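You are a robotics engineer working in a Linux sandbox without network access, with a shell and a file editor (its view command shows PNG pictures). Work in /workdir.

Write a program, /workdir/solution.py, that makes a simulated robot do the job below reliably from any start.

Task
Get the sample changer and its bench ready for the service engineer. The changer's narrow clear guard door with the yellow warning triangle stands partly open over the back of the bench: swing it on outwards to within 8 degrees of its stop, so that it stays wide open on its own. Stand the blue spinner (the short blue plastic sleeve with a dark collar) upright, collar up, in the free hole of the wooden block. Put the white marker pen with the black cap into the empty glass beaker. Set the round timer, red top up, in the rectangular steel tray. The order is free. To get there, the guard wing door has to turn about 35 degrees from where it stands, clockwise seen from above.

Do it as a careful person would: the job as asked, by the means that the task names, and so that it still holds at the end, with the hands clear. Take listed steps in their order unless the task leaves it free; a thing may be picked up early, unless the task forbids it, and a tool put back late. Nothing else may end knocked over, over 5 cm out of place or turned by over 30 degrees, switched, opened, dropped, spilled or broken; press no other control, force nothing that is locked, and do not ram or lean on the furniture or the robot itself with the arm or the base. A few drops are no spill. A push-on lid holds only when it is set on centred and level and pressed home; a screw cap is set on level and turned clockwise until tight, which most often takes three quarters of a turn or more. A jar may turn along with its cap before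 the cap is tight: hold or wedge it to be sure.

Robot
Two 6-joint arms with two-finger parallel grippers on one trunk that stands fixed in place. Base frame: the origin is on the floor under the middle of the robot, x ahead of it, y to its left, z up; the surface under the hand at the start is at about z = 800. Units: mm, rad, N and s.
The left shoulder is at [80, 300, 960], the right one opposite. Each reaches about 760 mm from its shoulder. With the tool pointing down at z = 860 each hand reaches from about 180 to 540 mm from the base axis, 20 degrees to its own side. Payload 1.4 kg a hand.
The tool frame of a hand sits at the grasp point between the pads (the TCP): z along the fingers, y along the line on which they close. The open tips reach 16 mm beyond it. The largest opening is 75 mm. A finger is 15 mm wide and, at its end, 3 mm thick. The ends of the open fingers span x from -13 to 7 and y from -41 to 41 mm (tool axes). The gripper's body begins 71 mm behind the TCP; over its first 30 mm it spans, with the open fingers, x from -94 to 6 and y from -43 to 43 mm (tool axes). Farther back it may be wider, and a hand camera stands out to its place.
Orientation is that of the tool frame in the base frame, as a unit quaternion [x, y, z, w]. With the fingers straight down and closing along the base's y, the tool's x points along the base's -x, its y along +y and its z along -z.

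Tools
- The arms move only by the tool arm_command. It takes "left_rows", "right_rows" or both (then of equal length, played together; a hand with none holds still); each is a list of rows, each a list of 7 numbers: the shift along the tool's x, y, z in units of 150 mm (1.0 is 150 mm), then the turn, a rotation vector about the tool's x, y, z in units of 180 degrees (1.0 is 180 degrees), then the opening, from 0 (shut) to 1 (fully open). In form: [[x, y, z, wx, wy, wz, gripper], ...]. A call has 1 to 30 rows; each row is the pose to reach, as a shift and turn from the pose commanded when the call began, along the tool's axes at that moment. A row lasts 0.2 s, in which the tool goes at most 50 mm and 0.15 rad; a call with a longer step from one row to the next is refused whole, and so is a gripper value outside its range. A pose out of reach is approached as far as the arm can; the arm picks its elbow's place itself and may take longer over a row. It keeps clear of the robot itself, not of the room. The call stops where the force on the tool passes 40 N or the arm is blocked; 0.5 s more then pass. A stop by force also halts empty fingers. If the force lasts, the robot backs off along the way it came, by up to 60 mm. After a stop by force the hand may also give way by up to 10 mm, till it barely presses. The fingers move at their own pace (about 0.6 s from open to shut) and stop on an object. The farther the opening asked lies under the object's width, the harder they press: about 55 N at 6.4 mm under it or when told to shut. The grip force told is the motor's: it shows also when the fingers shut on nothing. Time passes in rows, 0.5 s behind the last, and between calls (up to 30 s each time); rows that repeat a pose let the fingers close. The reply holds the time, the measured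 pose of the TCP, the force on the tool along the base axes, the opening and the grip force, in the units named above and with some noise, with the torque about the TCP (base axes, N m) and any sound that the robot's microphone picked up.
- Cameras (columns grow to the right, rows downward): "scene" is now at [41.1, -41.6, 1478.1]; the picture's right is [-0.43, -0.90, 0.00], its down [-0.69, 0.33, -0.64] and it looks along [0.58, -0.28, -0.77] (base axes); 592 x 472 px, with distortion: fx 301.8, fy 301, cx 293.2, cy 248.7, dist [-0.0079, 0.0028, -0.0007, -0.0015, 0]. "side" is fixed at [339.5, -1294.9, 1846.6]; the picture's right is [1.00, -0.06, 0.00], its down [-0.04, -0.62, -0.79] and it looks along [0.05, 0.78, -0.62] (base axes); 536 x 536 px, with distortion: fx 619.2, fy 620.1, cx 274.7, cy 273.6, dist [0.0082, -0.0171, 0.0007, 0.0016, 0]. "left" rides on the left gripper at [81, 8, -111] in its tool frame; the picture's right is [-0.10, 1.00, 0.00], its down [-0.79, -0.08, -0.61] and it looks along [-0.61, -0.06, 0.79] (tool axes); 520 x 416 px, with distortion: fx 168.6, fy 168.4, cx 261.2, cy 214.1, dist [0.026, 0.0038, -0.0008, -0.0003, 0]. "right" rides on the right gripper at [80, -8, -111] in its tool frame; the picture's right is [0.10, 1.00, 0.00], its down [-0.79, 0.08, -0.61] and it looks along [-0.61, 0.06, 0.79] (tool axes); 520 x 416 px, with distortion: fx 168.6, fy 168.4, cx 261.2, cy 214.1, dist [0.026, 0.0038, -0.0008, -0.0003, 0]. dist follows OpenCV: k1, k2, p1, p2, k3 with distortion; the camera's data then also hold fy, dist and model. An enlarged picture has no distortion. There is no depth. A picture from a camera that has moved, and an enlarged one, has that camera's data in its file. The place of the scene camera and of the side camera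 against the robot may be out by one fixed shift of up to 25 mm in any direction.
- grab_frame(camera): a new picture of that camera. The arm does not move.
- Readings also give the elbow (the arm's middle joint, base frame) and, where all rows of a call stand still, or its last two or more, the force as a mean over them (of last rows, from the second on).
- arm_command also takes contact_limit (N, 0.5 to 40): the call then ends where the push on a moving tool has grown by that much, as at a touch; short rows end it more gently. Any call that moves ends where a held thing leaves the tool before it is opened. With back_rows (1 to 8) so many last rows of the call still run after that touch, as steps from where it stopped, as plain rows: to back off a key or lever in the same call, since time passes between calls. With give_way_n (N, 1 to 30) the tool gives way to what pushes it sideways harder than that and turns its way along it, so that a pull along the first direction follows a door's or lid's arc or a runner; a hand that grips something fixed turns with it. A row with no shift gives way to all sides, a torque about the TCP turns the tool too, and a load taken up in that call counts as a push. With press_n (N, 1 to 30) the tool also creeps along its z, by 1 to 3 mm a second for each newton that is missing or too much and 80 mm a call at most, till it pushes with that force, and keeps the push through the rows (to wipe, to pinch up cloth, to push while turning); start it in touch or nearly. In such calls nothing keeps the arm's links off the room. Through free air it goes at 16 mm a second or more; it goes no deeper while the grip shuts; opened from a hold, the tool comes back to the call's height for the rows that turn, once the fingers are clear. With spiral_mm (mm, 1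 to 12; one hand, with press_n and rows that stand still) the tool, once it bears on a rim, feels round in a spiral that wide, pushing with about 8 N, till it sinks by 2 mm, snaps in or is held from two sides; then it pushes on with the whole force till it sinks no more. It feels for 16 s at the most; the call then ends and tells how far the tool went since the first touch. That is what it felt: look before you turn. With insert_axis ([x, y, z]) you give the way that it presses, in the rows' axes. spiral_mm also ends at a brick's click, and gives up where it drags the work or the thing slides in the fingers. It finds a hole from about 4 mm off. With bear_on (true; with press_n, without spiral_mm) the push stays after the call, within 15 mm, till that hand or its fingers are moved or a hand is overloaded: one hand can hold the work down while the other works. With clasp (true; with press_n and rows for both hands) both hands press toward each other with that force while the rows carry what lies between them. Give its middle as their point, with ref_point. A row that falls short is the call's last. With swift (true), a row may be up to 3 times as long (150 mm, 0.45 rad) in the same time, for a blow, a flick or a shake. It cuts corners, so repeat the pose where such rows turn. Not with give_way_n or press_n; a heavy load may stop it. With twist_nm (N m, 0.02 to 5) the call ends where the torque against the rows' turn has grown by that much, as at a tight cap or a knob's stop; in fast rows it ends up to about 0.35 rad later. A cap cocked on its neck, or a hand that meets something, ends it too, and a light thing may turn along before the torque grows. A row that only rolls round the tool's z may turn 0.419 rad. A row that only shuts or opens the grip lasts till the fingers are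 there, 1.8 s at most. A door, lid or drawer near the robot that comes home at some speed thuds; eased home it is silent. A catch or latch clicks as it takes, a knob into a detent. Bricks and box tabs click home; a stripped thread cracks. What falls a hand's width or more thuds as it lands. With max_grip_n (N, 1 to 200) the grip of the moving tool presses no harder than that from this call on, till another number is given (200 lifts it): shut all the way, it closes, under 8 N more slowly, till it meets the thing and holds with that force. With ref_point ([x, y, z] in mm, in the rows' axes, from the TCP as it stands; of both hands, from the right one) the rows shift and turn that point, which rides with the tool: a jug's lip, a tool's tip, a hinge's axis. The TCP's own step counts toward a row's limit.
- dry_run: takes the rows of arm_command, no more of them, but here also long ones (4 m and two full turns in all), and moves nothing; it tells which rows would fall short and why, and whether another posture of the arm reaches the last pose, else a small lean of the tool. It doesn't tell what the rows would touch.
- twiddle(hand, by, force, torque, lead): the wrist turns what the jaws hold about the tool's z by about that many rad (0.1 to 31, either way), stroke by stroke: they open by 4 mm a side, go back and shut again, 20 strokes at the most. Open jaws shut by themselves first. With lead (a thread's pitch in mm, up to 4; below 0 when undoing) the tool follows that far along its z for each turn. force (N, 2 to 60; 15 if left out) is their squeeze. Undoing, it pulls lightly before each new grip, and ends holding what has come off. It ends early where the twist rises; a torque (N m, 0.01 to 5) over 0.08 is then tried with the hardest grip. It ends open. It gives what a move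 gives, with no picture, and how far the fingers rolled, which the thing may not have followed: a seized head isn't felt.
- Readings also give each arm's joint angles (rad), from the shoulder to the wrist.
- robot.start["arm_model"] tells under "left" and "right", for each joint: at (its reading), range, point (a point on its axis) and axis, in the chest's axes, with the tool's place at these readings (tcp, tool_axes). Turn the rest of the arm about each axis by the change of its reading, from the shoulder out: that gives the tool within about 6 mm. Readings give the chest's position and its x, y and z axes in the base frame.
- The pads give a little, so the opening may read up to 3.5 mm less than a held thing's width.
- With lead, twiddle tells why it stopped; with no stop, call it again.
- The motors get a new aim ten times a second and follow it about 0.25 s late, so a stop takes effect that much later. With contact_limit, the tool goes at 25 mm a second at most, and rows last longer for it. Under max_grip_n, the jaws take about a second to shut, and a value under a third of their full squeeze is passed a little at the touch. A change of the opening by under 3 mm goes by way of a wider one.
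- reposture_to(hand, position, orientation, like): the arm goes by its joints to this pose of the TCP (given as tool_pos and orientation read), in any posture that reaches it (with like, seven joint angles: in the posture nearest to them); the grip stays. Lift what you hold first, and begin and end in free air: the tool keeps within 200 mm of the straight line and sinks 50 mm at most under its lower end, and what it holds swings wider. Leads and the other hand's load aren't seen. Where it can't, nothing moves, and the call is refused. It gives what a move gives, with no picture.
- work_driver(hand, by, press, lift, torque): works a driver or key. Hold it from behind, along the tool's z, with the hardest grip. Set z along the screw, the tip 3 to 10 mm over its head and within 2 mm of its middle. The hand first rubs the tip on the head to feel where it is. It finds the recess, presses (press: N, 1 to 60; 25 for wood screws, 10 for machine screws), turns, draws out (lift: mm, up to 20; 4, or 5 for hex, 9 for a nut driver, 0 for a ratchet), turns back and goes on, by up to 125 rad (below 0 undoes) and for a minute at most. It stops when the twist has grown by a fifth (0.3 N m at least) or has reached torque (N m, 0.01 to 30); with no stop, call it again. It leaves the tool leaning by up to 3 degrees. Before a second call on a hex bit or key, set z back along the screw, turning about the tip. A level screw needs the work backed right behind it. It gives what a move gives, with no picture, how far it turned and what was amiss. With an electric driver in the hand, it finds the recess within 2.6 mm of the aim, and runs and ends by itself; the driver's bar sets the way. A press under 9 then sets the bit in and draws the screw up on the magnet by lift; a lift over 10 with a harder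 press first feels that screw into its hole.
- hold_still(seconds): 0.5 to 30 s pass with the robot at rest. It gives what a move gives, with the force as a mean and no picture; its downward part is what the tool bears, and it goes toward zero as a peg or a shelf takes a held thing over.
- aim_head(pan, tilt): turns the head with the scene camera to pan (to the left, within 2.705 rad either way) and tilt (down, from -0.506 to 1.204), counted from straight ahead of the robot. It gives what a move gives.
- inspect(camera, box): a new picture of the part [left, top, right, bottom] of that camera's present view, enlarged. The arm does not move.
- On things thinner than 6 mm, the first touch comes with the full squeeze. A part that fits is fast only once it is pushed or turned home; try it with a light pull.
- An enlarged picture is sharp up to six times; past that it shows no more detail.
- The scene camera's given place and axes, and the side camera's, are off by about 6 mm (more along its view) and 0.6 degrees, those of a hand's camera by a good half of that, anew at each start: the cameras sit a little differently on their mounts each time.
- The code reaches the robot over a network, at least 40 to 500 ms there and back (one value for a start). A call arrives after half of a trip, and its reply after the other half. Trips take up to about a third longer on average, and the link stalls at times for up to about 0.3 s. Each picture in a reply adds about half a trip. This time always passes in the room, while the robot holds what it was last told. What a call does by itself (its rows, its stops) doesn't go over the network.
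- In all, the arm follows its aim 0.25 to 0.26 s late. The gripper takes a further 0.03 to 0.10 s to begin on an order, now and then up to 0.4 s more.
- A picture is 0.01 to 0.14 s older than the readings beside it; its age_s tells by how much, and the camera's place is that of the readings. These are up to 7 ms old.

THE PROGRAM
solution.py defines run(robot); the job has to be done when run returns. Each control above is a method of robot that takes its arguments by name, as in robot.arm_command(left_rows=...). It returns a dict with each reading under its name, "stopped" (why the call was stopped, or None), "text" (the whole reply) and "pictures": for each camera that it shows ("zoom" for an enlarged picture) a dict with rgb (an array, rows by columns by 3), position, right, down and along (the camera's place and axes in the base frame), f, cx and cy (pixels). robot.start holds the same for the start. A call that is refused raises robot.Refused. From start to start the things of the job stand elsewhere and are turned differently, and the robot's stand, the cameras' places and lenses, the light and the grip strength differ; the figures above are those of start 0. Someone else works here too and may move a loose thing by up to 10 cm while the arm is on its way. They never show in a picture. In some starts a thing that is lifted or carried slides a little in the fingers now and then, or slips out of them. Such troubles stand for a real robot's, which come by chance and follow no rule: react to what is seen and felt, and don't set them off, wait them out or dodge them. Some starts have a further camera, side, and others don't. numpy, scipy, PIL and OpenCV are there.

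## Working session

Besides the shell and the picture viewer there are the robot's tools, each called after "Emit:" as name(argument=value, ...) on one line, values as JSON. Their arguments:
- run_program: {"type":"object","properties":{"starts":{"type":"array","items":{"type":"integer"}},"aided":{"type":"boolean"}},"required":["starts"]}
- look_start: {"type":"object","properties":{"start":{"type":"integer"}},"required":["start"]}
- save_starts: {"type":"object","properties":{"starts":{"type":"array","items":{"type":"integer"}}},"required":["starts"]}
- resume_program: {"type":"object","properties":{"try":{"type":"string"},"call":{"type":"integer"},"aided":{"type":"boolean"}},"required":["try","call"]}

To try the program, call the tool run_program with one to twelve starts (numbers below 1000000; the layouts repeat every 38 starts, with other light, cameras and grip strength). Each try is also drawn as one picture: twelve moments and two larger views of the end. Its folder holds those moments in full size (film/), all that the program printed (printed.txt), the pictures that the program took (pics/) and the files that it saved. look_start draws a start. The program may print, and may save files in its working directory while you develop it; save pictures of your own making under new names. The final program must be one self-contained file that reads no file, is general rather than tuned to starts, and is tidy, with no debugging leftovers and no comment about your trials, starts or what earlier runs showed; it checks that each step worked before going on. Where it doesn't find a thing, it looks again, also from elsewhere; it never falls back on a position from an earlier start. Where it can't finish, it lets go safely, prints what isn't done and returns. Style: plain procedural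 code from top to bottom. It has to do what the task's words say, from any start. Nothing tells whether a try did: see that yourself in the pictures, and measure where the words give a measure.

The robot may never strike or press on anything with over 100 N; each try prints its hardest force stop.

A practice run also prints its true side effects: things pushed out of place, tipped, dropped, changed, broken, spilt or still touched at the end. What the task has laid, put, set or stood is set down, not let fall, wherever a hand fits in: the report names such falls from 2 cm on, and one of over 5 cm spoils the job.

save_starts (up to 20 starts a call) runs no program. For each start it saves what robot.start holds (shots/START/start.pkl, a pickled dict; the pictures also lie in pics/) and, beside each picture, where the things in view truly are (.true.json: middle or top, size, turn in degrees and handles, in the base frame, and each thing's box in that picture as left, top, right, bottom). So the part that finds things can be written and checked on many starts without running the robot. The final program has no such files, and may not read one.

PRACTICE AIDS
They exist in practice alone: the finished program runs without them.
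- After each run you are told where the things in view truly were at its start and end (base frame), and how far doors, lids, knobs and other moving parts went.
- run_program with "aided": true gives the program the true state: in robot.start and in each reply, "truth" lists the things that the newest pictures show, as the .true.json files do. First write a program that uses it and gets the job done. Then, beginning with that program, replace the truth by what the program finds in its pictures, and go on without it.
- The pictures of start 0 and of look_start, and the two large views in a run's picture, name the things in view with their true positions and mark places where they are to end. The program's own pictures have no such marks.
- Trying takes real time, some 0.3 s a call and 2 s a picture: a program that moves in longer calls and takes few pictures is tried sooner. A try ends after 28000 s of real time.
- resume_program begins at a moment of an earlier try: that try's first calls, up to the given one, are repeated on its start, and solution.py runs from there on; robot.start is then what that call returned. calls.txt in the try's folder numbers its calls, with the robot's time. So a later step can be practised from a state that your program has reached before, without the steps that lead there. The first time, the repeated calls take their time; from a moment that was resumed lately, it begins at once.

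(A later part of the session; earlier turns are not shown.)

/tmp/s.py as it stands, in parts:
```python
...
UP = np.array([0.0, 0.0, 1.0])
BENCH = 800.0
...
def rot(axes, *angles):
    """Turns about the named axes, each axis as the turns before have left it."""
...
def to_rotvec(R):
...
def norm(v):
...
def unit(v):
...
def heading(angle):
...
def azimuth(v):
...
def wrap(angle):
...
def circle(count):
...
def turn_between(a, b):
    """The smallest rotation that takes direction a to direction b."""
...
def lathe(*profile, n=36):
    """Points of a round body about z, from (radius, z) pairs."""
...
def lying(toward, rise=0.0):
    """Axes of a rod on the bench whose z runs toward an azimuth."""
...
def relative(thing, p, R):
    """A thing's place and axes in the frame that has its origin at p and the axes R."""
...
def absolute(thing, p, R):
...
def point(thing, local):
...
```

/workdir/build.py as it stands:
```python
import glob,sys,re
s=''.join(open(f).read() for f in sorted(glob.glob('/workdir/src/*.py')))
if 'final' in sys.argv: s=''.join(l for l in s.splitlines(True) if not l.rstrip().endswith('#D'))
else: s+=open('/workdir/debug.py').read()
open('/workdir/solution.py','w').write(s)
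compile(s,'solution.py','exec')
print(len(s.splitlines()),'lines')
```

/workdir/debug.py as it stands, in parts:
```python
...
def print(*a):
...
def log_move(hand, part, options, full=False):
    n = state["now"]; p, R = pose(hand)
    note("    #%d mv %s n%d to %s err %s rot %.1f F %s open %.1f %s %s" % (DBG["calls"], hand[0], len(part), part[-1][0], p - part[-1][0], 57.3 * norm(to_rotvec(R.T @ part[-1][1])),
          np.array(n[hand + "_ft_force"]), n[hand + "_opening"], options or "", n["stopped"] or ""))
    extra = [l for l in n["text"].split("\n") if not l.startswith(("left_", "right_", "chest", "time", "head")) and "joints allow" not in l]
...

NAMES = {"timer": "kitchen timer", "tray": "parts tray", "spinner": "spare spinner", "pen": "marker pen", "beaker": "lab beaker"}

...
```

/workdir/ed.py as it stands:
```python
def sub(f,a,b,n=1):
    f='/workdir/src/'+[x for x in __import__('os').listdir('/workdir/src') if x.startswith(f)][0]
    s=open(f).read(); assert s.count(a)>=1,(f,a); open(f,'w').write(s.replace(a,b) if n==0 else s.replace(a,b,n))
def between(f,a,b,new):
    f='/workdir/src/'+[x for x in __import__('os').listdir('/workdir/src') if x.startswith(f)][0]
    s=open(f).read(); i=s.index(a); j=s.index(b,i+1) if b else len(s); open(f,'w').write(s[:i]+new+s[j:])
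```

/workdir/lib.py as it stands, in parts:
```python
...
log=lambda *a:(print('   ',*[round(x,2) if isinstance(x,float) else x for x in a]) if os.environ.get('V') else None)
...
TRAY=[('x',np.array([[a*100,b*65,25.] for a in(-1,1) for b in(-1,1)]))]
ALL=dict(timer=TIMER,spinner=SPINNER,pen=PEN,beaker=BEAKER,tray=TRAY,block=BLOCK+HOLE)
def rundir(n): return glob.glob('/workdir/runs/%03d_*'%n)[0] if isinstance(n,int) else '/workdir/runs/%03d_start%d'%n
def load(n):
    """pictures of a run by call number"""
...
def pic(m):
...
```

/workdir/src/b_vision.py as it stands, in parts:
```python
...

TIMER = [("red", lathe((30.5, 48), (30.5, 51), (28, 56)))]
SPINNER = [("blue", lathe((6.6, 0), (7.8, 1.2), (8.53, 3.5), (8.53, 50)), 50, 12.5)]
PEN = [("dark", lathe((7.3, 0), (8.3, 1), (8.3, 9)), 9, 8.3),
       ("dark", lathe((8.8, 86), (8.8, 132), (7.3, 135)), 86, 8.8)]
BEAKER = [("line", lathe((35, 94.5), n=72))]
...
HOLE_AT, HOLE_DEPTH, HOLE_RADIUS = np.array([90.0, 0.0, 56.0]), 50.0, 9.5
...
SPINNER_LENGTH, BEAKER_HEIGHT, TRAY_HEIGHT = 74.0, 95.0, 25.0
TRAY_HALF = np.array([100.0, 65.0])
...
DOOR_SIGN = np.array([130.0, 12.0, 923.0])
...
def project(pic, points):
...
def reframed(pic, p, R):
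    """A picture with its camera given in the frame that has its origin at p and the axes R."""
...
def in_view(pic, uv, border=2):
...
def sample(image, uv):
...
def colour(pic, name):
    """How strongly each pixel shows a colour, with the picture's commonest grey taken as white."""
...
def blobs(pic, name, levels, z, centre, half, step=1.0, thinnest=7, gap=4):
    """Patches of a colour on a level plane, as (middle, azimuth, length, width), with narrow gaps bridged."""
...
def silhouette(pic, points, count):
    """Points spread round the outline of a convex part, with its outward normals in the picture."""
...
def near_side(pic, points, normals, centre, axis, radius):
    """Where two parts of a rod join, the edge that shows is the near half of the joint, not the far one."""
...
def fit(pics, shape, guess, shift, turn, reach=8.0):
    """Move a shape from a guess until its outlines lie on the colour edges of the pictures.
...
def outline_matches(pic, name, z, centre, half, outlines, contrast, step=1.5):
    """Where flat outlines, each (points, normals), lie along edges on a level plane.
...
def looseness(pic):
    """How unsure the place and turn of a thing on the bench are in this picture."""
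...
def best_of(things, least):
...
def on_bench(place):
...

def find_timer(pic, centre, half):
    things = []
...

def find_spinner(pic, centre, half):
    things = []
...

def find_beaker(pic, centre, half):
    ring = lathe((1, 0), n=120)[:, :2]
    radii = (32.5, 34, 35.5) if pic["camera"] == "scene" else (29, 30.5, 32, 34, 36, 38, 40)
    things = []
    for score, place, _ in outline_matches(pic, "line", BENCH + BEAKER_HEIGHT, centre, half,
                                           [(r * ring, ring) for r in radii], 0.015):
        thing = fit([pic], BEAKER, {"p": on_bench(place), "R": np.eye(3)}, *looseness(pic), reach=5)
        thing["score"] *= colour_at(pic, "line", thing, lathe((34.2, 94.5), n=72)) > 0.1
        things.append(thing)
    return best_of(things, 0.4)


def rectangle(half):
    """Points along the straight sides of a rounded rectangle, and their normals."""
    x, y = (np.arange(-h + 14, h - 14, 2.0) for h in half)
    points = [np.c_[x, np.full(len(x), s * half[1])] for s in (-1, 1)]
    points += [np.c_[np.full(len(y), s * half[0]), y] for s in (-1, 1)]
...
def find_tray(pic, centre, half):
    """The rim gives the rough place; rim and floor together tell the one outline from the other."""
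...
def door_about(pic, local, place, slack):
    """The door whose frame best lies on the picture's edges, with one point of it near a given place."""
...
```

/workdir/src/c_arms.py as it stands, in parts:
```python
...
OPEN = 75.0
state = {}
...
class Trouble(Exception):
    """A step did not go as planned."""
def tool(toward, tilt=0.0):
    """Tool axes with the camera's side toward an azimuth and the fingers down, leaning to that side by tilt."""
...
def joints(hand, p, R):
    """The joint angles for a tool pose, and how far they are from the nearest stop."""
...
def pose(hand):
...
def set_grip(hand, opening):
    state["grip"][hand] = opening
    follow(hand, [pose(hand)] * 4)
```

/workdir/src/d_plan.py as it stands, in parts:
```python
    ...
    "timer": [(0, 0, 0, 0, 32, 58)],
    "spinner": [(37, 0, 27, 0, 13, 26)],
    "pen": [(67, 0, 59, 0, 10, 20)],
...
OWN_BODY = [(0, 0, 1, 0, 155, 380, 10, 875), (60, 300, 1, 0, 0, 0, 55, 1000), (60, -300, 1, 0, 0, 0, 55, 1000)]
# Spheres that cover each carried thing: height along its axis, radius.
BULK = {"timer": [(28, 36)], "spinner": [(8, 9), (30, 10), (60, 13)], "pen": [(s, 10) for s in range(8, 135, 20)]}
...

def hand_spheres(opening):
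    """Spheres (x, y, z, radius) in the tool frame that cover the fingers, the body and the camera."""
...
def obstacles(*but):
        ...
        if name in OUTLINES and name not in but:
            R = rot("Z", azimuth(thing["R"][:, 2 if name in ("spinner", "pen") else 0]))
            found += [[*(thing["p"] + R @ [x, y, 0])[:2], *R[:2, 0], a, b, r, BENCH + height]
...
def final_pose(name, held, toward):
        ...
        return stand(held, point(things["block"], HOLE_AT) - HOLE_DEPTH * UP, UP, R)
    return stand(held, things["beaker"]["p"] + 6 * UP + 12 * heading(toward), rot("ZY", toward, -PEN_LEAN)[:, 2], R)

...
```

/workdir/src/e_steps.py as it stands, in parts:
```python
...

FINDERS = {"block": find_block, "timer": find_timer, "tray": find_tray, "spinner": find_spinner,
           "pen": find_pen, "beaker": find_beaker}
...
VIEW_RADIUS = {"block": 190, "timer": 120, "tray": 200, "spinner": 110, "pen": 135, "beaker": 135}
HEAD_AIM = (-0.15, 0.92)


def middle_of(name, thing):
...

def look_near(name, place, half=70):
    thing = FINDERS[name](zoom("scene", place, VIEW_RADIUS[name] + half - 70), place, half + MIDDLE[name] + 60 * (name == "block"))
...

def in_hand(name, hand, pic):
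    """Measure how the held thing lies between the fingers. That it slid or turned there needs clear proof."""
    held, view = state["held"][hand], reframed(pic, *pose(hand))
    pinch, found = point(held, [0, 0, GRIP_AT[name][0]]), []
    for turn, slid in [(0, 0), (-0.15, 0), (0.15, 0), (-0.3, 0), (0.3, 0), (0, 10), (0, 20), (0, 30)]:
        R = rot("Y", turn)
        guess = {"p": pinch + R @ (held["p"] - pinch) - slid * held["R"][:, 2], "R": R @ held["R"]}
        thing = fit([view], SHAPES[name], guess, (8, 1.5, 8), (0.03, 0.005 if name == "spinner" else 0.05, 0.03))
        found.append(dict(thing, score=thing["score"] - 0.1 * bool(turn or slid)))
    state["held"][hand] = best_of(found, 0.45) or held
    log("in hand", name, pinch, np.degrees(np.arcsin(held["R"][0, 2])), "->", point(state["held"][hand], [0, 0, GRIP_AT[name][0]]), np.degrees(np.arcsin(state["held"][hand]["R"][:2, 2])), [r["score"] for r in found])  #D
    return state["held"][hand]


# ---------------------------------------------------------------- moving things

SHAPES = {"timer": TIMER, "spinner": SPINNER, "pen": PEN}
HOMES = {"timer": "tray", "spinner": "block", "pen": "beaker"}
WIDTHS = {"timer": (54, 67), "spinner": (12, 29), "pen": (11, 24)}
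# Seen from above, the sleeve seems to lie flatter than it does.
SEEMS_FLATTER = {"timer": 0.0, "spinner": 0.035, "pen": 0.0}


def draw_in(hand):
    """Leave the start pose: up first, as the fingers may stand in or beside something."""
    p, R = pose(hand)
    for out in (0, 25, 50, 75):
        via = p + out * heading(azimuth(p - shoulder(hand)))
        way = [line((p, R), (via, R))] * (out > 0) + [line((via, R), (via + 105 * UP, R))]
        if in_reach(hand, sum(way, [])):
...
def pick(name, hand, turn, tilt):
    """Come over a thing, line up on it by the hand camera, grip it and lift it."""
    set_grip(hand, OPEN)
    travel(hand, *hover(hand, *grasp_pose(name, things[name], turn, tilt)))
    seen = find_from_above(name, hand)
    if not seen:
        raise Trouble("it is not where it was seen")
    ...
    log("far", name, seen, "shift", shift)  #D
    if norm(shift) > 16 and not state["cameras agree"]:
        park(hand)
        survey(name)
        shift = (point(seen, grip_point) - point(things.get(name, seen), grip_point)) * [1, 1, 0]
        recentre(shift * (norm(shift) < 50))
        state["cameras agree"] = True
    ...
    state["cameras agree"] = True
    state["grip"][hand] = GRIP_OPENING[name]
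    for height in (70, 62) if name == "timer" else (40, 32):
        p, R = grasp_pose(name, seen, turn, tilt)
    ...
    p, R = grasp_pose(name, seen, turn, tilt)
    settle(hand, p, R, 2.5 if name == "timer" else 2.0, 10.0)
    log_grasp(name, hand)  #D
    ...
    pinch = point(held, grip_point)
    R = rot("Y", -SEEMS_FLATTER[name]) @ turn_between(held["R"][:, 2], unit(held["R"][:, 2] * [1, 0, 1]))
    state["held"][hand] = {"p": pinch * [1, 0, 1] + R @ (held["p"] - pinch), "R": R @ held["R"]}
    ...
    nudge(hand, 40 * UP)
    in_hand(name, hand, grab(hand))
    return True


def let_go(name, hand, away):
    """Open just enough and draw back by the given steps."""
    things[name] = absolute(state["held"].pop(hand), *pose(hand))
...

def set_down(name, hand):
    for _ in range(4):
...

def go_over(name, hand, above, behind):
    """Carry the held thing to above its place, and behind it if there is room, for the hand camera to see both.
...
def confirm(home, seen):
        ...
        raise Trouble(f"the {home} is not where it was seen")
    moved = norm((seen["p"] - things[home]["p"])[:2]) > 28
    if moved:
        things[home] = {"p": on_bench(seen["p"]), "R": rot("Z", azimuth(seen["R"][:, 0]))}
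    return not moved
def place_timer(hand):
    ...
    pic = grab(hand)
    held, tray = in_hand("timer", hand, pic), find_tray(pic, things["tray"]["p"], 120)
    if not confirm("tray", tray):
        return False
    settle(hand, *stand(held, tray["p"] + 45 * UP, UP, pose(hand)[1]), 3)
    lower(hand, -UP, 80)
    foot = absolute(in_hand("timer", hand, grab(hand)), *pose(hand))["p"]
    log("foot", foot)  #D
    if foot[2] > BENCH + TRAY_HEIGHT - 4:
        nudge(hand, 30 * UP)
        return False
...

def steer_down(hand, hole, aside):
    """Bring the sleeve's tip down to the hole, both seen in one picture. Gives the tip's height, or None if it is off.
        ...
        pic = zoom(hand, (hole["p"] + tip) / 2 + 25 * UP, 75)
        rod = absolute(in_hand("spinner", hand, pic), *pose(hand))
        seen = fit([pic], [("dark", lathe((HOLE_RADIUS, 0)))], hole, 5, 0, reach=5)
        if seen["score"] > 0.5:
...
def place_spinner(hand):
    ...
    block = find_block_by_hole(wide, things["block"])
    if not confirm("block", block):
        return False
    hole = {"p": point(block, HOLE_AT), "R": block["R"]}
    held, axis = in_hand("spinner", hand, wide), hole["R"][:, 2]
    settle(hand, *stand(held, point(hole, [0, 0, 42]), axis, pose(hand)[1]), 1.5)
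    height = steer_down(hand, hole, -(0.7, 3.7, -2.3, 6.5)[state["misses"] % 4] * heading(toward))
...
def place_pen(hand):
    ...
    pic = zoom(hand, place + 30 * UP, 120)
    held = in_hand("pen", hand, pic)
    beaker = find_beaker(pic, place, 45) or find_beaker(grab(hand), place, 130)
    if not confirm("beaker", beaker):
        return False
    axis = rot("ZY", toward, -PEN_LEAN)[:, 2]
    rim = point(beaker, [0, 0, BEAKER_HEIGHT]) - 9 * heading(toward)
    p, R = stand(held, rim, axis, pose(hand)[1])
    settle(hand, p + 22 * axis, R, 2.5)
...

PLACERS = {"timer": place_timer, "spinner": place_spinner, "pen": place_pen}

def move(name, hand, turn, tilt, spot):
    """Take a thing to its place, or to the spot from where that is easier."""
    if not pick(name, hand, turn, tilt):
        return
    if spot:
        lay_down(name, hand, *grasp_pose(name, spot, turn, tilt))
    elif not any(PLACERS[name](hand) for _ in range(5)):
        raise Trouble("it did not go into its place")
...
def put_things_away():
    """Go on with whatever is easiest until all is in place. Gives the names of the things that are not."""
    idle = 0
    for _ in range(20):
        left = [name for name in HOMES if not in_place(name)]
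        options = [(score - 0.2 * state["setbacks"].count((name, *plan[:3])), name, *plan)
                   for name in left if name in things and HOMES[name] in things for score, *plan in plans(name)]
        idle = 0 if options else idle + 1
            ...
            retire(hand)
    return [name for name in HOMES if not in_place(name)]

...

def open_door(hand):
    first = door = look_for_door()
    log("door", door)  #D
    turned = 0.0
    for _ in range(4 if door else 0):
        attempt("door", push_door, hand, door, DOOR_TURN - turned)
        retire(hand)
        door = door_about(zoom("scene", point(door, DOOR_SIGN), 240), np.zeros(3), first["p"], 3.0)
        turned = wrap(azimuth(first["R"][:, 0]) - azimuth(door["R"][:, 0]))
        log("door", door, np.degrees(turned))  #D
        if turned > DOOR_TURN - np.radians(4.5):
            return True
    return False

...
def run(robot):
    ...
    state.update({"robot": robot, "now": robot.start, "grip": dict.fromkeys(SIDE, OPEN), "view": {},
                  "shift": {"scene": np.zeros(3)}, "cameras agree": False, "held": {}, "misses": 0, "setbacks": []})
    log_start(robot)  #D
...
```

```bash
cd /workdir && grep -h -o -E "gripper_force[^,]*" runs/020_start16/calls.txt | head -2; cat > t37.py <<'E'
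from lib import *
import re
v=lambda s:np.array(s.split(),float)
rows_=[]
for d in sorted(glob.glob('runs/01[789]_*')+glob.glob('runs/02*')):
    n=(int(d[5:8]),int(d.split('start')[1]));M=load(n);L=open(d+'/log.txt').read().split('\n');E=[]
    for i,l in enumerate(L):
        if m:=re.search(r'confirm block \(\[[^\]]*\] \[([^\]]*)\]',l): ax=unit(v(m[1]))
        if m:=re.search(r'\[(\d+) \d+\] truth spinner \[([^\]]*)\] (\d+)',l):
            k=int(m[1]);mm=M[k];P=pic(mm);view=reframed(P,*mm['pose']);held=mm['held'][1]
            pinch=point(held,[0,0,68]);best=None
            if int(m[3])>20: continue
            R=rot('Y',-0.06);g={'p':pinch+R@(held['p']-pinch),'R':R@held['R']}
            for _ in range(3): g=fit([view],SPINNER,g,(8,1.5,8),(0.03,0.1,0.03),reach=4)
            o=absolute(g,*mm['pose']);dd=unit((o['p']-P['position'])*[1,1,0])
            E.append([int(m[3]),-57.3*(o['R'][:,2]-ax)@dd,-57.3*(o['R'][:,2])@dd,g['score'],*point(g,[0,0,68])[[0,2]]])
        if 'depth' in l and E:
            E=np.array(E);print(n,'true %.1f est %.1f (sd %.1f) readframe %.1f s %.2f pinch %.1f %.1f'%(E[:,0].mean(),E[:,1].mean(),E[:,1].std(),*E[:,2:].mean(0)));E=[]
E
python3 t37.py | awk '!s[$1$2]++ || $1 ~ /20/'
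```

```text
(17, 0) true 1.0 est -3.0 (sd 0.3) readframe -2.3 s 0.94 pinch -5.0 5.8
(17, 2) true 2.2 est -3.4 (sd 0.4) readframe -0.3 s 0.89 pinch -2.7 7.1
(18, 0) true 2.0 est 0.6 (sd 0.2) readframe 1.3 s 0.92 pinch -1.8 7.3
(18, 13) true 3.6 est 1.5 (sd 0.4) readframe 2.8 s 0.93 pinch -3.9 6.3
(18, 2) true 3.2 est 1.5 (sd 0.6) readframe 5.0 s 0.88 pinch -2.7 5.4
(18, 31) true 3.0 est 1.0 (sd 0.2) readframe 1.5 s 0.92 pinch -4.3 5.2
(19, 15) true 2.0 est 0.4 (sd 0.2) readframe 0.2 s 0.88 pinch -3.6 5.4
(19, 20) true 2.7 est 0.4 (sd 0.7) readframe 0.2 s 0.98 pinch -5.5 4.2
(19, 25) true 2.0 est -0.0 (sd 0.2) readframe 1.0 s 0.92 pinch -3.1 5.3
(19, 28) true 4.0 est 1.4 (sd 0.1) readframe -2.7 s 0.97 pinch -0.6 6.2
(19, 32) true 3.0 est 1.3 (sd 0.3) readframe 2.7 s 0.91 pinch -0.3 7.4
(19, 34) true 2.6 est 1.7 (sd 0.2) readframe 2.4 s 0.93 pinch -11.4 15.8
(19, 4) true 2.5 est 0.9 (sd 0.3) readframe 3.6 s 0.98 pinch -4.8 6.2
(19, 8) true 3.0 est 0.2 (sd 0.6) readframe 2.5 s 0.93 pinch -3.5 11.5
(20, 1) true 1.7 est -1.5 (sd 0.5) readframe -2.7 s 0.92 pinch -3.9 6.8
(20, 11) true 1.0 est -2.9 (sd 0.4) readframe 1.6 s 0.90 pinch -1.1 9.6
(20, 22) true 8.6 est 6.3 (sd 0.4) readframe 7.8 s 0.89 pinch -4.9 8.0
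(20, 29) true 0.0 est -2.5 (sd 0.4) readframe -0.2 s 0.95 pinch -2.0 6.8
(20, 3) true 1.3 est -1.2 (sd 0.3) readframe -1.6 s 0.93 pinch -2.3 5.1
(20, 37) true 5.3 est 3.1 (sd 0.4) readframe 5.6 s 0.90 pinch -0.9 6.0
(20, 5) true 3.8 est 1.8 (sd 0.3) readframe 3.0 s 0.91 pinch -2.6 6.1
```

```bash
cd /workdir && cat > t38.py <<'E'
from lib import *
import re
v=lambda s:np.array(s.split(),float)
D=[]
for d in sorted(glob.glob('runs/01[89]_*')+glob.glob('runs/02*')):
    n=(int(d[5:8]),int(d.split('start')[1]));M=load(n);L=open(d+'/log.txt').read().split('\n');E=[]
    for i,l in enumerate(L):
        if m:=re.search(r'confirm block \(\[[^\]]*\] \[([^\]]*)\]',l): ax=unit(v(m[1]))
        if m:=re.search(r'\] hole \[([^\]]*)\]',l): hole=v(m[1])
        if (m:=re.search(r'\[(\d+) \d+\] truth spinner \[([^\]]*)\] (\d+)',l)) and int(m[3])<20:
            mm=M[int(m[1])];E.append((mm,pic(mm),ax,hole,v(m[2]),int(m[3])))
        if 'depth' in l and E: D.append((n,E[-4:]));E=[]
for r,ln in[(8.53,50),(8.53,50.5),(8.53,50.8),(8.45,50),(8.45,50.3)]:
    SH=[("blue", lathe((r-1.93, 0), (r-0.73, 1.2), (r, 3.5), (r, ln)), ln, 12.5)];O=[]
    for n,E in D:
        A=[]
        for mm,P,ax,hole,c,tilt in E:
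            view=reframed(P,*mm['pose']);held=mm['held'][1];g=held
            for _ in range(3): g=fit([view],SH,g,(8,1.5,8),(0.03,0.1,0.03),reach=4)
            o=absolute(g,*mm['pose']);dd=unit((o['p']-P['position'])*[1,1,0]);Rb=turn_between(ax,UP)
            cen=Rb@(point(o,[0,0,37])-hole)
            A.append([tilt,-57.3*(o['R'][:,2]-ax)@dd,(c-cen)@dd,(c-cen)@np.cross(UP,dd),c[2]-50-cen[2],g['score']])
        O.append(np.mean(A,0))
    O=np.array(O);k=O[:,0]>=2
    print(r,ln,'tilt true-est %.1f sd %.1f | centre true-est along %.1f sd %.1f aside %.1f sd %.1f z %.1f score %.2f'%((O[k,0]-O[k,1]).mean(),(O[k,0]-O[k,1]).std(),O[:,2].mean(),O[:,2].std(),O[:,3].mean(),O[:,3].std(),O[:,4].mean(),O[:,5].mean()))
    if ln==50.5: print(O[:,2])
M=load((20,29));ims=[]
for k in M:
    if 74<k<90 and M[k]['camera']=='scene':
        P=pic(M[k]);uv=project(P,[380,-263,831])
        if in_view(P,uv,30): ims.append(cv2.resize(P['rgb'][:,:,::-1],(520,416)))
cv2.imwrite('v/a.png',np.hstack(ims[:3]))
E
python3 t38.py
```

```text
8.53 50 tilt true-est 2.1 sd 0.6 | centre true-est along -4.0 sd 1.0 aside 0.1 sd 0.3 z 1.9 score 0.93
8.53 50.5 tilt true-est 1.0 sd 0.6 | centre true-est along -3.9 sd 1.0 aside 0.1 sd 0.3 z 2.1 score 0.93
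[-2.8 -2.9 -3.5 -3.1 -4.2 -3.  -2.4 -2.4 -4.3 -3.1 -4.2 -5.4 -3.  -5.3 -5.  -4.8 -6.  -4.3 -3.9 -4.3 -4.4]
8.53 50.8 tilt true-est 0.4 sd 0.6 | centre true-est along -3.9 sd 1.0 aside 0.1 sd 0.3 z 2.2 score 0.93
8.45 50 tilt true-est 1.2 sd 0.6 | centre true-est along -2.6 sd 1.0 aside 0.1 sd 0.3 z 1.5 score 0.93
8.45 50.3 tilt true-est 0.5 sd 0.6 | centre true-est along -2.5 sd 1.0 aside 0.1 sd 0.3 z 1.6 score 0.93
```

View /workdir/v/a.png

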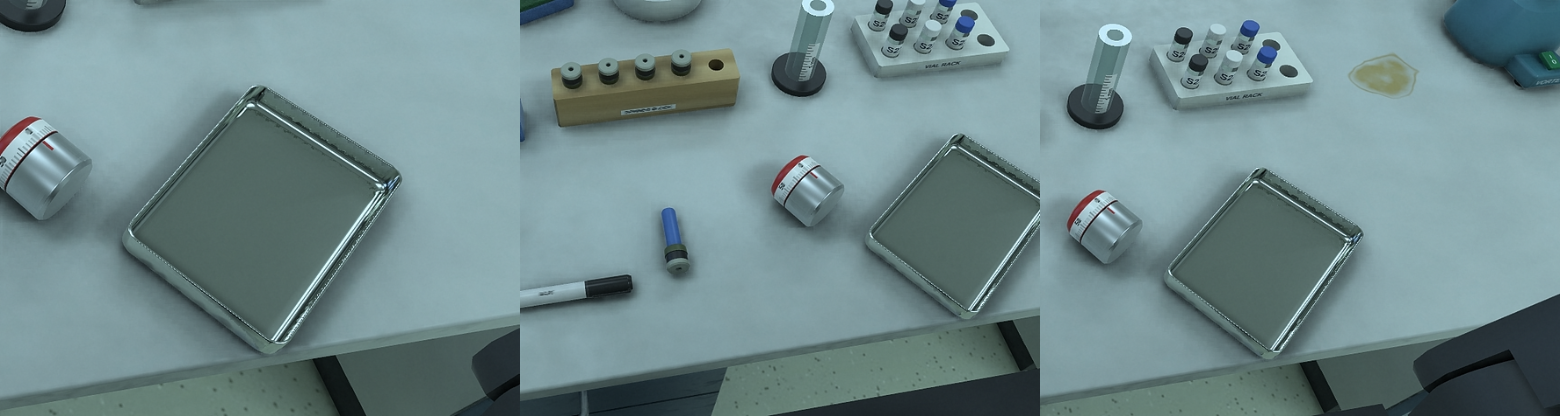

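```bash
cd /workdir && cp -r src src_v20 && cat > e10.py <<'E'
from ed import *
# ---- vision
sub('b','''TIMER = [("red", lathe((30.5, 48), (30.5, 51), (28, 56)))]
SPINNER = [("blue", lathe((6.6, 0), (7.8, 1.2), (8.53, 3.5), (8.53, 50)), 50, 12.5)]''',
'''TIMER = [("red", lathe((30.5, 48), (30.5, 51), (28, 56)), 48, 30.5)]
SPINNER = [("blue", lathe((6.5, 0), (7.7, 1.2), (8.4, 3.5), (8.4, 50.2)), 50.2, 12.5)]''')
between('b','def find_timer','def find_spinner','''def timer_poses(pic, centre, half):
    """What each red patch may be the top of: a timer that stands, leans on something or lies on its side."""
    things = []
    for middle, _, length, width in blobs(pic, "red", (0.3,), BENCH + 53, centre, half, thinnest=3):
        if 35 < length < 90:
            thing = fit([pic], TIMER, {"p": on_bench(middle), "R": np.eye(3)}, *looseness(pic))
            leaning = fit([pic], TIMER, thing, 10, 0.25)
            things += [dict(thing, score=fit([pic], TIMER, thing, 8, 0)["score"]), dict(leaning, score=leaning["score"] - 0.3)]
            for toward in circle(16) if things[-2]["score"] < 0.85 else []:
                guess = {"p": on_bench(middle) + 31 * UP - 52 * heading(toward), "R": lying(toward)}
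                rim = silhouette(pic, point(guess, TIMER[0][1]), 12)[0]
                rim = np.mean(near_side(pic, rim, np.zeros((12, 2)), point(guess, [0, 0, 48]), heading(toward), 30.5)[0], 0)
                sight = middle - pic["position"]
                guess["p"] += middle + sight * (rim[2] - middle[2]) / sight[2] - rim
                things.append(fit([pic], TIMER, guess, *looseness(pic)))
    return things


def stands(thing):
    return thing["R"][2, 2] > 0.6


def find_timer(pic, centre, half):
    thing = best_of(timer_poses(pic, centre, half), 0.5)
    return thing if thing and stands(thing) else None


def find_tipped_timer(pic, centre, half):
    thing = best_of(timer_poses(pic, centre, half), 0.5)
    return thing if thing and not stands(thing) else None


''')
between('b','def find_beaker','def rectangle','''def find_beaker(pic, centre, half):
    """The rim shows as a thin dark line. Its size tells a hand camera how far away it is."""
    ring, near = lathe((1, 0), n=120)[:, :2], pic["camera"] != "scene"
    radii = np.arange(28, 44, 1.5) if near else (32.5, 34, 35.5)
    things = []
    for score, place, k in outline_matches(pic, "line", BENCH + BEAKER_HEIGHT, centre, half,
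                                           [(r * ring, ring) for r in radii], 0.015):
        place = place + near * (pic["position"] - place) * (1 - 34.2 / radii[k])
        thing = fit([pic], BEAKER, {"p": place - BEAKER_HEIGHT * UP, "R": np.eye(3)}, *looseness(pic), reach=4)
        rim = point(thing, lathe((33.2, 94.5), (34.2, 94.5), (35.2, 94.5), n=72))
        shown = np.mean(sample(colour(pic, "line"), project(pic, rim)).reshape(3, -1).max(0) > 0.15)
        things.append(dict(thing, score=(score + thing["score"] + shown) / 3))
    return best_of(things, 0.44)


''')
# ---- plan
sub('d','''    "spinner": [(37, 0, 27, 0, 13, 26)],''','''    "tipped timer": [(28, 0, 28, 31, 0, 62)],
    "spinner": [(37, 0, 27, 0, 13, 26)],''')
between('d','# Spheres that cover each carried','def hand_spheres','''RODS = ("spinner", "pen", "tipped timer")
# Spheres that cover each carried thing: height along its axis, radius.
BULK = {"timer": [(28, 36)], "tipped timer": [(28, 38)], "spinner": [(8, 9), (30, 10), (60, 13)],
        "pen": [(s, 10) for s in range(8, 135, 20)]}
# Where the tool grips: how far along the thing's axis, and how far above that point.
GRIP_AT = {"timer": (53.0, -31.0), "tipped timer": (20.0, 0.0), "spinner": (68.0, 7.0), "pen": (118.0, 10.0)}
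GRIP_OPENING = {"timer": OPEN, "tipped timer": OPEN, "spinner": 44.0, "pen": 38.0}
LOOSE_OPENING = {"timer": OPEN, "tipped timer": OPEN, "spinner": 38.0, "pen": 36.0}
WAY_IN = {"timer": 60.0, "tipped timer": 50.0, "spinner": 90.0, "pen": 120.0}
# A rod can be stood up only when the camera looks down it to its lower end and the fingers lean that way.
ROD_TILT, LEAN = 0.52, 0.24
FINAL_GRASPS = {"timer": [(turn, tilt) for turn in circle(24) for tilt in (0.0, -0.3)],
                "tipped timer": [(0.0, 0.65)], "spinner": [(0.0, ROD_TILT)], "pen": [(0.0, ROD_TILT)]}
SHIFT_GRASPS = [(turn, tilt) for turn in (0.0, np.pi) for tilt in (0.0, -0.3, 0.3)]
HOMES = {"timer": "tray", "tipped timer": "tray", "spinner": "block", "pen": "beaker"}


''')
sub('d','2 if name in ("spinner", "pen") else 0','2 if name in RODS else 0')
sub('d','''    return stand(held, things["beaker"]["p"] + 6 * UP + 12 * heading(toward), rot("ZY", toward, -PEN_LEAN)[:, 2], R)''',
'''    return stand(held, things[HOMES[name]]["p"] + 6 * UP + 12 * heading(toward), rot("ZY", toward, -LEAN)[:, 2], R)''')
# ---- steps
between('e','FINDERS = ','HEAD_AIM = ','''FINDERS = {"block": find_block, "timer": find_timer, "tipped timer": find_tipped_timer, "tray": find_tray,
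           "spinner": find_spinner, "pen": find_pen, "beaker": find_beaker}
MIDDLE = {"block": 28, "timer": 40, "tipped timer": 40, "tray": 12, "spinner": 37, "pen": 67, "beaker": 70}
VIEW_RADIUS = {"block": 190, "timer": 120, "tipped timer": 120, "tray": 200, "spinner": 110, "pen": 135, "beaker": 135}
SHAPES = {"timer": TIMER, "tipped timer": TIMER, "spinner": SPINNER, "pen": PEN}
''')
sub('e','''def look_near(''','''def agree(hand, shift):
    """Note what it takes to make the head camera agree with an arm, whose readings have errors of their own."""
    recentre(shift)
    state["agreed"][hand] = state["shift"]["scene"]


def suit(hand):
    """Recentre for the arm that works next; for one that is not known yet, halfway to the other."""
    known = state["agreed"]
    recentre((known.get(hand, sum(known.values()) / 2) - state["shift"]["scene"]) * [1, 1, 0])


def look_near(''')
between('e','def in_hand','def draw_in','''def in_hand(name, hand, pic):
    """Measure how the held thing lies between the fingers. Tells whether that is about as it was thought to lie.

    That it slid or turned there needs clear proof.
    """
    held, view = state["held"][hand], reframed(pic, *pose(hand))
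    grip_point, found = [0, 0, GRIP_AT[name][0]], []
    pinch = point(held, grip_point)
    turns = [(sign * turn, 0) for turn in np.arange(0.15, 1.3 if name in RODS else 0.4, 0.15) for sign in (-1, 1)]
    for turn, slid in [(0, 0), (0, 10), (0, 20), (0, 30), *turns]:
        R = rot("Y", turn)
        guess = {"p": pinch + R @ (held["p"] - pinch) - slid * held["R"][:, 2], "R": R @ held["R"]}
        thing = fit([view], SHAPES[name], guess, (8, 1.5, 8), (0.03, 0.05, 0.03))
        near = norm(point(thing, grip_point) - pinch) < 16 + 1.5 * slid
        found.append(dict(thing, score=near * thing["score"] - 0.1 * bool(turn or slid)))
        if found[0]["score"] > 0.85:
            break
    thing = best_of(found, 0.36)
    state["held"][hand] = thing or held
    log("in hand", name, pinch, np.degrees(np.arcsin(held["R"][0, 2])), "->", point(state["held"][hand], grip_point), np.degrees(np.arcsin(state["held"][hand]["R"][:2, 2])), [found[0]["score"], max(r["score"] for r in found)])  #D
    return bool(thing) and norm(point(thing, grip_point) - pinch) < SLIDE and thing["R"][:, 2] @ held["R"][:, 2] > 0.99


# ---------------------------------------------------------------- moving things

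WIDTHS = {"timer": (54, 67), "tipped timer": (54, 67), "spinner": (12, 29), "pen": (11, 24)}


''')
sub('e','HEAD_AIM = (-0.15, 0.92)\n','HEAD_AIM = (-0.15, 0.92)\nSLIDE = 14.0\n')
between('e','    if norm(shift) > 16 and not','    state["grip"][hand] = GRIP_OPENING','''    if norm(shift) > (28 if hand in state["agreed"] else 16):
        park(hand)
        survey(name)
        shift = (point(seen, grip_point) - point(things.get(name, seen), grip_point)) * [1, 1, 0]
        agree(hand, shift * (norm(shift) < 50))
        return False
    agree(hand, shift)
''')
sub('e','''    """Come over a thing, line up on it by the hand camera, grip it and lift it."""
''','''    """Come over a thing, line up on it by the hand camera, grip it and lift it.

    If it is far from where it was seen, the head camera first tells whether it was moved or the cameras disagree.
    """
''')
sub('e','''for height in (70, 62) if name == "timer" else (40, 32):''','''for height in (70, 62) if "timer" in name else (40, 32):''')
sub('e','''2.5 if name == "timer" else 2.0, 10.0)''','''2.5 if "timer" in name else 2.0, 10.0)''')
sub('e','''rot("Y", -SEEMS_FLATTER[name]) @ turn_between''','turn_between')
sub('e','''    in_hand(name, hand, grab(hand))
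    return True
''','''    in_hand(name, hand, grab(hand))
    if norm(point(state["held"][hand], grip_point) - pinch) > SLIDE:
        set_down(name, hand)
        raise Trouble("it slid in the fingers")
    return True
''')
between('e','def set_down','def go_over','''def sag(name, hand, R):
    """How far a rod that hangs askew has its grip from where that will be once it lies flat, its foot staying put."""
    axis = R @ state["held"][hand]["R"][:, 2]
    return GRIP_AT[name][0] * (axis - unit(axis * [1, 1, 0])) * (name in RODS and axis[2] > 0.25)


def set_down(name, hand):
    """Lower the held thing until it bears. A rod that then stands on its foot is eased flat with a light grip."""
    for _ in range(4):
        if lower(hand, -UP, 80) < 50:
            break
    p, R = pose(hand)
    if sag(name, hand, R).any():
        rod, length = absolute(state["held"][hand], p, R), GRIP_AT[name][0]
        axis, flat = rod["R"][:, 2], unit(unit(rod["R"][:, 2] * [1, 1, 0]) + 0.12 * UP)
        arc = [p + length * (unit(axis + share * (flat - axis)) - axis) for share in np.linspace(0, 1, 12)]
        follow(hand, [(at, R) for at in arc], max_grip_n=6, contact_limit=15)
        state["held"][hand] = relative(dict(rod, R=turn_between(axis, flat) @ rod["R"]), *pose(hand))
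    let_go(name, hand, [50 * UP])


def lay_down(name, hand, p, R):
    """Set the held thing down so that the tool ends at about this pose, leaning less if the wrist needs that."""
    above = [(p + sag(name, hand, axes) + 40 * UP, axes) for axes in (R @ rot("Y", -back) for back in (0.0, 0.2, 0.4))]
    above = max(above, key=lambda at: min(joints(hand, *at)[1], 0.05))
    travel(hand, *above)
    settle(hand, *above, 4)
    set_down(name, hand)


''')
sub('e','''    moved = norm((seen["p"] - things[home]["p"])[:2]) > 28
    if moved:
        things[home] = {"p": on_bench(seen["p"]),''','''    moved = norm((middle_of(home, seen) - things[home]["p"])[:2]) > 28
    if moved:
        things[home] = {"p": on_bench(middle_of(home, seen)),''')
between('e','    held, tray = in_hand("timer"','    log("foot"','''    in_hand("timer", hand, pic)
    tray = find_tray(pic, things["tray"]["p"], 120)
    if not confirm("tray", tray):
        return False
    settle(hand, *stand(state["held"][hand], tray["p"] + 45 * UP, UP, pose(hand)[1]), 3)
    lower(hand, -UP, 80)
    in_hand("timer", hand, grab(hand))
    foot = absolute(state["held"][hand], *pose(hand))["p"]
''')
sub('e','''def steer_down(''','''def right_timer(hand):
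    """Stand a timer that lay on its side in the tray. It is let go on the edge of its base, all but upright."""
    go_over("tipped timer", hand, 50, 0)
    lower(hand, -UP, 80)
    let_go("tipped timer", hand, [70 * unit(UP - pose(hand)[1][:, 2])])
    return True


def steer_down(''')
sub('e','''        rod = absolute(in_hand("spinner", hand, pic), *pose(hand))
''','''        if not in_hand("spinner", hand, pic):
            return None
        rod = absolute(state["held"][hand], *pose(hand))
''')
sub('e','''            p, R = pose(hand)
            glide(hand, p + point(hole, [0, 0, min(height, gap[2])]) + aside - rod["p"], R, 4.0)
''','''            axis = hole["R"][:, 2] if height > 12 and norm(rod["R"][:, 2] - hole["R"][:, 2]) > 0.025 else rod["R"][:, 2]
            foot = point(hole, [0, 0, min(height, gap[2])]) + aside
            glide(hand, *stand(state["held"][hand], foot, axis, pose(hand)[1]), 4.0)
''')
sub('e','''    if not confirm("block", block):
        return False
    hole = {"p": point(block, HOLE_AT), "R": block["R"]}
    held, axis = in_hand("spinner", hand, wide), hole["R"][:, 2]
    settle(hand, *stand(held, point''','''    if not in_hand("spinner", hand, wide) or not confirm("block", block):
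        return False
    hole, axis = {"p": point(block, HOLE_AT), "R": block["R"]}, block["R"][:, 2]
    settle(hand, *stand(state["held"][hand], point''')
sub('e','''    held = in_hand("pen", hand, pic)
    beaker = find_beaker(pic, place, 45) or find_beaker(grab(hand), place, 130)
''','''    if not in_hand("pen", hand, pic):
        return False
    beaker = find_beaker(pic, place, 60) or find_beaker(grab(hand), place, 150)
''')
sub('e','-PEN_LEAN','-LEAN')
sub('e','p, R = stand(held, rim, axis, pose(hand)[1])','p, R = stand(state["held"][hand], rim, axis, pose(hand)[1])')
sub('e','''{"timer": place_timer, "spinner"''','''{"timer": place_timer, "tipped timer": right_timer, "spinner"''')
sub('e','''    if not pick(name, hand, turn, tilt):
        return
    if spot:
        lay_down(name, hand, *grasp_pose(name, spot, turn, tilt))
''','''    things["spot"] = spot or things[name]
    suit(hand)
    if not pick(name, hand, turn, tilt):
        return
    if spot:
        lay_down(name, hand, *grasp_pose(name, things["spot"], turn, tilt))
''')
sub('e','''        survey(name)
        return name in things and (np.abs(relative(things[name], things[home]["p"], things[home]["R"])["p"][:2]) < TRAY_HALF - 30).all()
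''','''        things.pop("tipped timer", None)
        survey(name)
        if name not in things:
            survey("tipped timer")
            return False
        timer = relative(things[name], things[home]["p"], things[home]["R"])
        return (np.abs(timer["p"][:2]) < TRAY_HALF - 30).all() and timer["R"][2, 2] > 0.97
''')
sub('e','''    idle = 0
    for _ in range(20):
        left = [name for name in HOMES if not in_place(name)]
''','''    idle, names = 0, ("timer", "spinner", "pen")
    for _ in range(20):
        left = [name for name in names if not in_place(name)]
''')
sub('e','''                   for name in left if name in things and HOMES[name] in things for score, *plan in plans(name)]''',
'''                   for name in (*left, "tipped timer") if name in things and HOMES[name] in things
                   for score, *plan in plans(name)]''')
sub('e','return [name for name in HOMES if not in_place(name)]','return [name for name in names if not in_place(name)]')
between('e','def open_door','        log("door", door, np.degrees','''def open_door(hand):
    """Push and look, until the door has turned far enough. After a push that missed it, reach in farther."""
    suit(hand)
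    first = door = look_for_door()
    log("door", door)  #D
    turned = deeper = 0.0
    for _ in range(5 if door else 0):
        attempt("door", push_door, hand, dict(door, p=point(door, [-deeper, 0, 0])), DOOR_TURN - turned)
        retire(hand)
        door = door_about(zoom("scene", point(door, DOOR_SIGN), 240), np.zeros(3), first["p"], 3.0)
        before, turned = turned, wrap(azimuth(first["R"][:, 0]) - azimuth(door["R"][:, 0]))
        deeper += 10 * (abs(turned - before) < 0.03)
''')
sub('e','"cameras agree": False','"agreed": {}')
sub('c','''    follow(hand, [pose(hand)] * 4)''','''    follow(hand, [pose(hand)] * 4, **({"max_grip_n": 200} if opening else {}))''')
E
python3 e10.py && python3 build.py && sed -i 's/NAMES = {"timer": "kitchen timer",/NAMES = {"timer": "kitchen timer", "tipped timer": "kitchen timer",/' debug.py && sed -i "s/^ALL=dict(timer=TIMER,/ALL=dict({'tipped timer':TIMER},timer=TIMER,/" lib.py && python3 build.py
cat > t39.py <<'E'
from lib import *
import re
# scene zooms: beaker and timer finders against truth
B=[];F=[];T=[];TF=[]
for d in sorted(glob.glob('runs/01[89]_*')+glob.glob('runs/02*')):
    n=(int(d[5:8]),int(d.split('start')[1]));M=load(n);ks=[k for k in M if M[k]['camera']=='scene' and 'zoom' in M[k]['file']]
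    for k in ks[:9]+ks[-9:]:
        m=M[k];P=pic(m)
        ctr=P['position']+P['along']*(P['position'][2]-850)/-P['along'][2]
        uv=project(P,ctr)
        # centre of the zoom on the bench
        d_=P['along']+P['right']*(P['rgb'].shape[1]/2-P['cx'])/P['f']+P['down']*(P['rgb'].shape[0]/2-P['cy'])/P['f'];ctr=P['position']+d_*(P['position'][2]-850)/-d_[2]
        for nm,fn,z,A,N in(('lab beaker',find_beaker,895,B,F),('kitchen timer',find_timer,853,T,TF)):
            if nm not in m['truth']: continue
            c=np.r_[m['truth'][nm]['centre'][:2],z];vis=in_view(P,project(P,c),50)
            t=fn(P,c if vis else ctr,110)
            if vis:
                A.append(t['score'] if t else 0)
                if not t or norm((t['p']-c)[:2])>32: print(n,k,nm,'f',round(P['f']),t and (t['p']-c,t['score']))
            elif t and norm((t['p']-c)[:2])>40: print('FALSE',n,k,nm,t['p'],round(t['score'],2))
            if nm[0]=='k' and (t:=find_tipped_timer(P,c if vis else ctr,110)): print('tipped',n,k,t['p'],t['R'][:,2]*57.3,round(t['score'],2))
print(np.percentile(B,[0,5,25,50])*100,np.percentile(T,[0,5,25,50])*100,len(B),len(T))
E
python3 t39.py
```

```text
1521 lines
1521 lines
(20, 1) 593 lab beaker f 1524 (array([ -7.1, -31.3, -95. ]), np.float64(0.819487499749219))
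(20, 1) 594 lab beaker f 1524 (array([ -7.1, -31.3, -95. ]), np.float64(0.8083059359479833))
(20, 1) 595 lab beaker f 1576 (array([ -7.3, -31.3, -95. ]), np.float64(0.7523503956088313))
FALSE (20, 16) 253 lab beaker [ 360.9 -342.1  800. ] 0.45
FALSE (20, 16) 260 lab beaker [ 356.9 -345.3  800. ] 0.45
FALSE (20, 29) 354 lab beaker [ 349.  -224.7  800. ] 0.51
(20, 29) 354 kitchen timer f 743 None
tipped (20, 29) 354 [ 366.3 -260.8  831. ] [48.6 30.3 -0. ] 0.88
(20, 29) 355 kitchen timer f 818 None
tipped (20, 29) 355 [ 366.1 -260.5  831. ] [48.6 30.4 -0. ] 0.85
[60.7 68.4 74.1 78.1] [  0.   96.7 100.  100. ] 117 90
```

```bash
cd /workdir && python3 - <<'E'
from ed import *
sub('b','return best_of(things, 0.44)','return best_of(things, 0.44 if near else 0.55)')
E
cat > t40.py <<'E'
from lib import *
import re
v=lambda s:np.array(s.split(),float)
import lib
for d in sorted(glob.glob('runs/019_*')+glob.glob('runs/020*')):
    n=(int(d[5:8]),int(d.split('start')[1]));M=load(n);L=open(d+'/log.txt').read().split('\n');s='';cnt=0
    for i,l in enumerate(L):
        if m:=re.search(r'plan \(\S+ (\w+) (\w+) (\S+) (\S+)',l): fresh=True;cnt=0;tag='%s%s'%(m[1][0],'*' if m[4]=='0.52' else '')
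        if m:=re.search(r'\[(\d+) \d+\] in hand (\w+)',l):
            cnt+=1
            if cnt>4: continue
            mm=M[int(m[1])];name=m[2];hand=mm['camera'];p,R=mm['pose']
            state['now']={hand+'_tool_pos':p,hand+'_orientation':Rotation.from_matrix(R).as_quat()}
            if fresh: state['held']={hand:mm['held'][1]};s+=' |'+tag
            fresh=False;h0=state['held'][hand];ok=in_hand(name,hand,pic(mm));h=state['held'][hand];g=[0,0,GRIP_AT[name][0]]
            s+=' %d/%.0f%s'%(round(57.3*to_rotvec(h['R']@h0['R'].T)[1]),norm(point(h,g)-point(h0,g)),'' if ok else '?' if h is h0 else '!')
    print(n,s[:230])
E
python3 t40.py
```

```text
(19, 15)  |t 1/2 0/1 0/0 |s 0/3 |s* 1/1 1/3 -3/1 -1/1 |p 0/2 |p* 0/2 0/2
(19, 20)  |t 0/5 0/1 0/0 |p 2/3 |p 2/5 |p* 0/2 0/1 |s 0/2 |s* 1/3 -1/1 -3/5 0/2
(19, 25)  |t 0/1 -1/1 1/2 |s 0/3 |s* 0/1 -1/1 -2/4 0/0 |p -1/3 |p* 0/1 -1/2
(19, 28)  |t 0/4 0/0 0/0 |s 0/4 |s* 0/4 -2/3 -2/4 0/0 |p* 1/1 -1/1
(19, 32)  |t -1/1 1/2 16/9! |p 3/2 |p* 0/1 -1/2 |s 0/3 |s* 0/2 -1/2 -2/5 -1/1
(19, 34)  |t 0/2 0/1 0/3 |p 0/2 |p* 0/2 -1/2 |s 0/2 |s* -19/14! 0/2 -2/5 0/1
(19, 4)  |t 0/1 |t 0/2 -1/1 1/1 |s -3/2 |s 10/8! |s* 1/1 0/2 -2/5 -1/1 |p* 0/2 0/1
(19, 8)  |t 1/1 |t -1/31! 0/1 0/0 |p 0/3 |p* 0/2 0/2 |s 1/3 |s* 0/5 -8/2! -2/5 0/0
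(20, 1)  |t 0/2 -3/4 0/2 |p 0/4 |s 2/4 |s* 1/1 0/0 -1/3 0/0 |p* 1/2 -1/2 |p* 0/3 -1/2 |p* 1/2 0/1 |p* 0/3 0/1 |p* 0/1 -1/1 |p* 0/1 -1/1 |p* 0/1 -1/1 |p* 0/2
(20, 11)  |t 0/2 0/0 0/1 |p 3/4 |p* 0/2 0/0 |s 2/4 |s 1/7 |s* 2/2 0/1 -1/2 0/1
(20, 16)  |t 0/1 0/1 0/0 |s 1/6 |s* 2/2 -54/2! 0/2 0/1 |p* 0/2 0/1
(20, 22)  |t 0/2 0/0 0/0 |p 0/3 |p* 0/1 -2/4 |p* 1/1 2/4 |p* 1/2 1/4 |p* 1/3 -2/5 |p* 1/1 0/0 |s -4/8 |s* 1/1 -26/1! 0/1 0/1 |s -3/7 |s* 2/4 -42/2! 0/1 0/1 |p* 2/2 -1/5 |p* 2/2 -2/5
(20, 29)  |t 0/43! |p -1/2 |p* 0/3 0/1 |s 1/4 |s* 1/2 0/1 -2/4 0/0
(20, 3)  |t 0/1 -1/1 1/1 |p -1/5 |p* 0/2 -1/2 |s 1/4 |s* 1/2 0/1 -1/3 0/1
(20, 37)  |p 0/1 |p* 0/1 0/1 |s 1/6 |s* 1/4 -1/3 -4/7 -1/2 |t 0/2 1/1 0/0
(20, 5)  |t 0/1 0/1 0/0 |p 0/2 |p* -9/15! |p* 0/1 0/2 |s 2/4 |s* 0/3 -1/2 -2/5 0/1
```

```bash
cd /workdir && cat > hooks.py <<'E'

_put, _pick = put_things_away, pick
SWUNG = set()


def put_things_away():
    SWUNG.clear()
    hand, t = "right", things["timer"]
    c = [(min(ease(hand, *grasp_pose("timer", t, a, k), hand_spheres(OPEN), obstacles("timer"), 60) for k in (-0.55, 0.1, 0.68)), a) for a in circle(24)]
    c = [x for x in c if x[0] > 0.2]
    log("TIP", c)
    if c:
        a = c[int(t["p"][0]) % len(c)][1]
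        try:
            while not _pick("timer", hand, a, -0.55): pass
            p, R = pose(hand)
            settle(hand, p + 10 * UP, tool(a, 0.7), 4)
            lower(hand, -UP, 80)
            state["held"].pop(hand); set_grip(hand, OPEN); nudge(hand, -70 * pose(hand)[1][:, 2] + 20 * UP)
        except Trouble as e:
            print("tip failed", e); back_off("timer", hand)
        retire(hand)
    return _put()


def pick(name, hand, turn, tilt):
    ok = _pick(name, hand, turn, tilt)
    if ok and name in ("spinner", "pen") and tilt > 0.5 and name not in SWUNG:
        SWUNG.add(name)
        nudge(hand, 20 * UP)
        for g in (3, 2, 1.4, 1):
            follow(hand, [pose(hand)] * 5, max_grip_n=g)
            follow(hand, [pose(hand)] * 5, max_grip_n=200)
            h = state["held"][hand]
            if not in_hand(name, hand, grab(hand)): break
        state["held"][hand] = h
    return ok
E
sed -i "s|^else: s+=open('/workdir/debug.py').read()|else: s+=open('/workdir/debug.py').read()+(open('/workdir/hooks.py').read() if 'hooks' in sys.argv else '')|" build.py && python3 build.py hooks
```

```text
1558 lines
```

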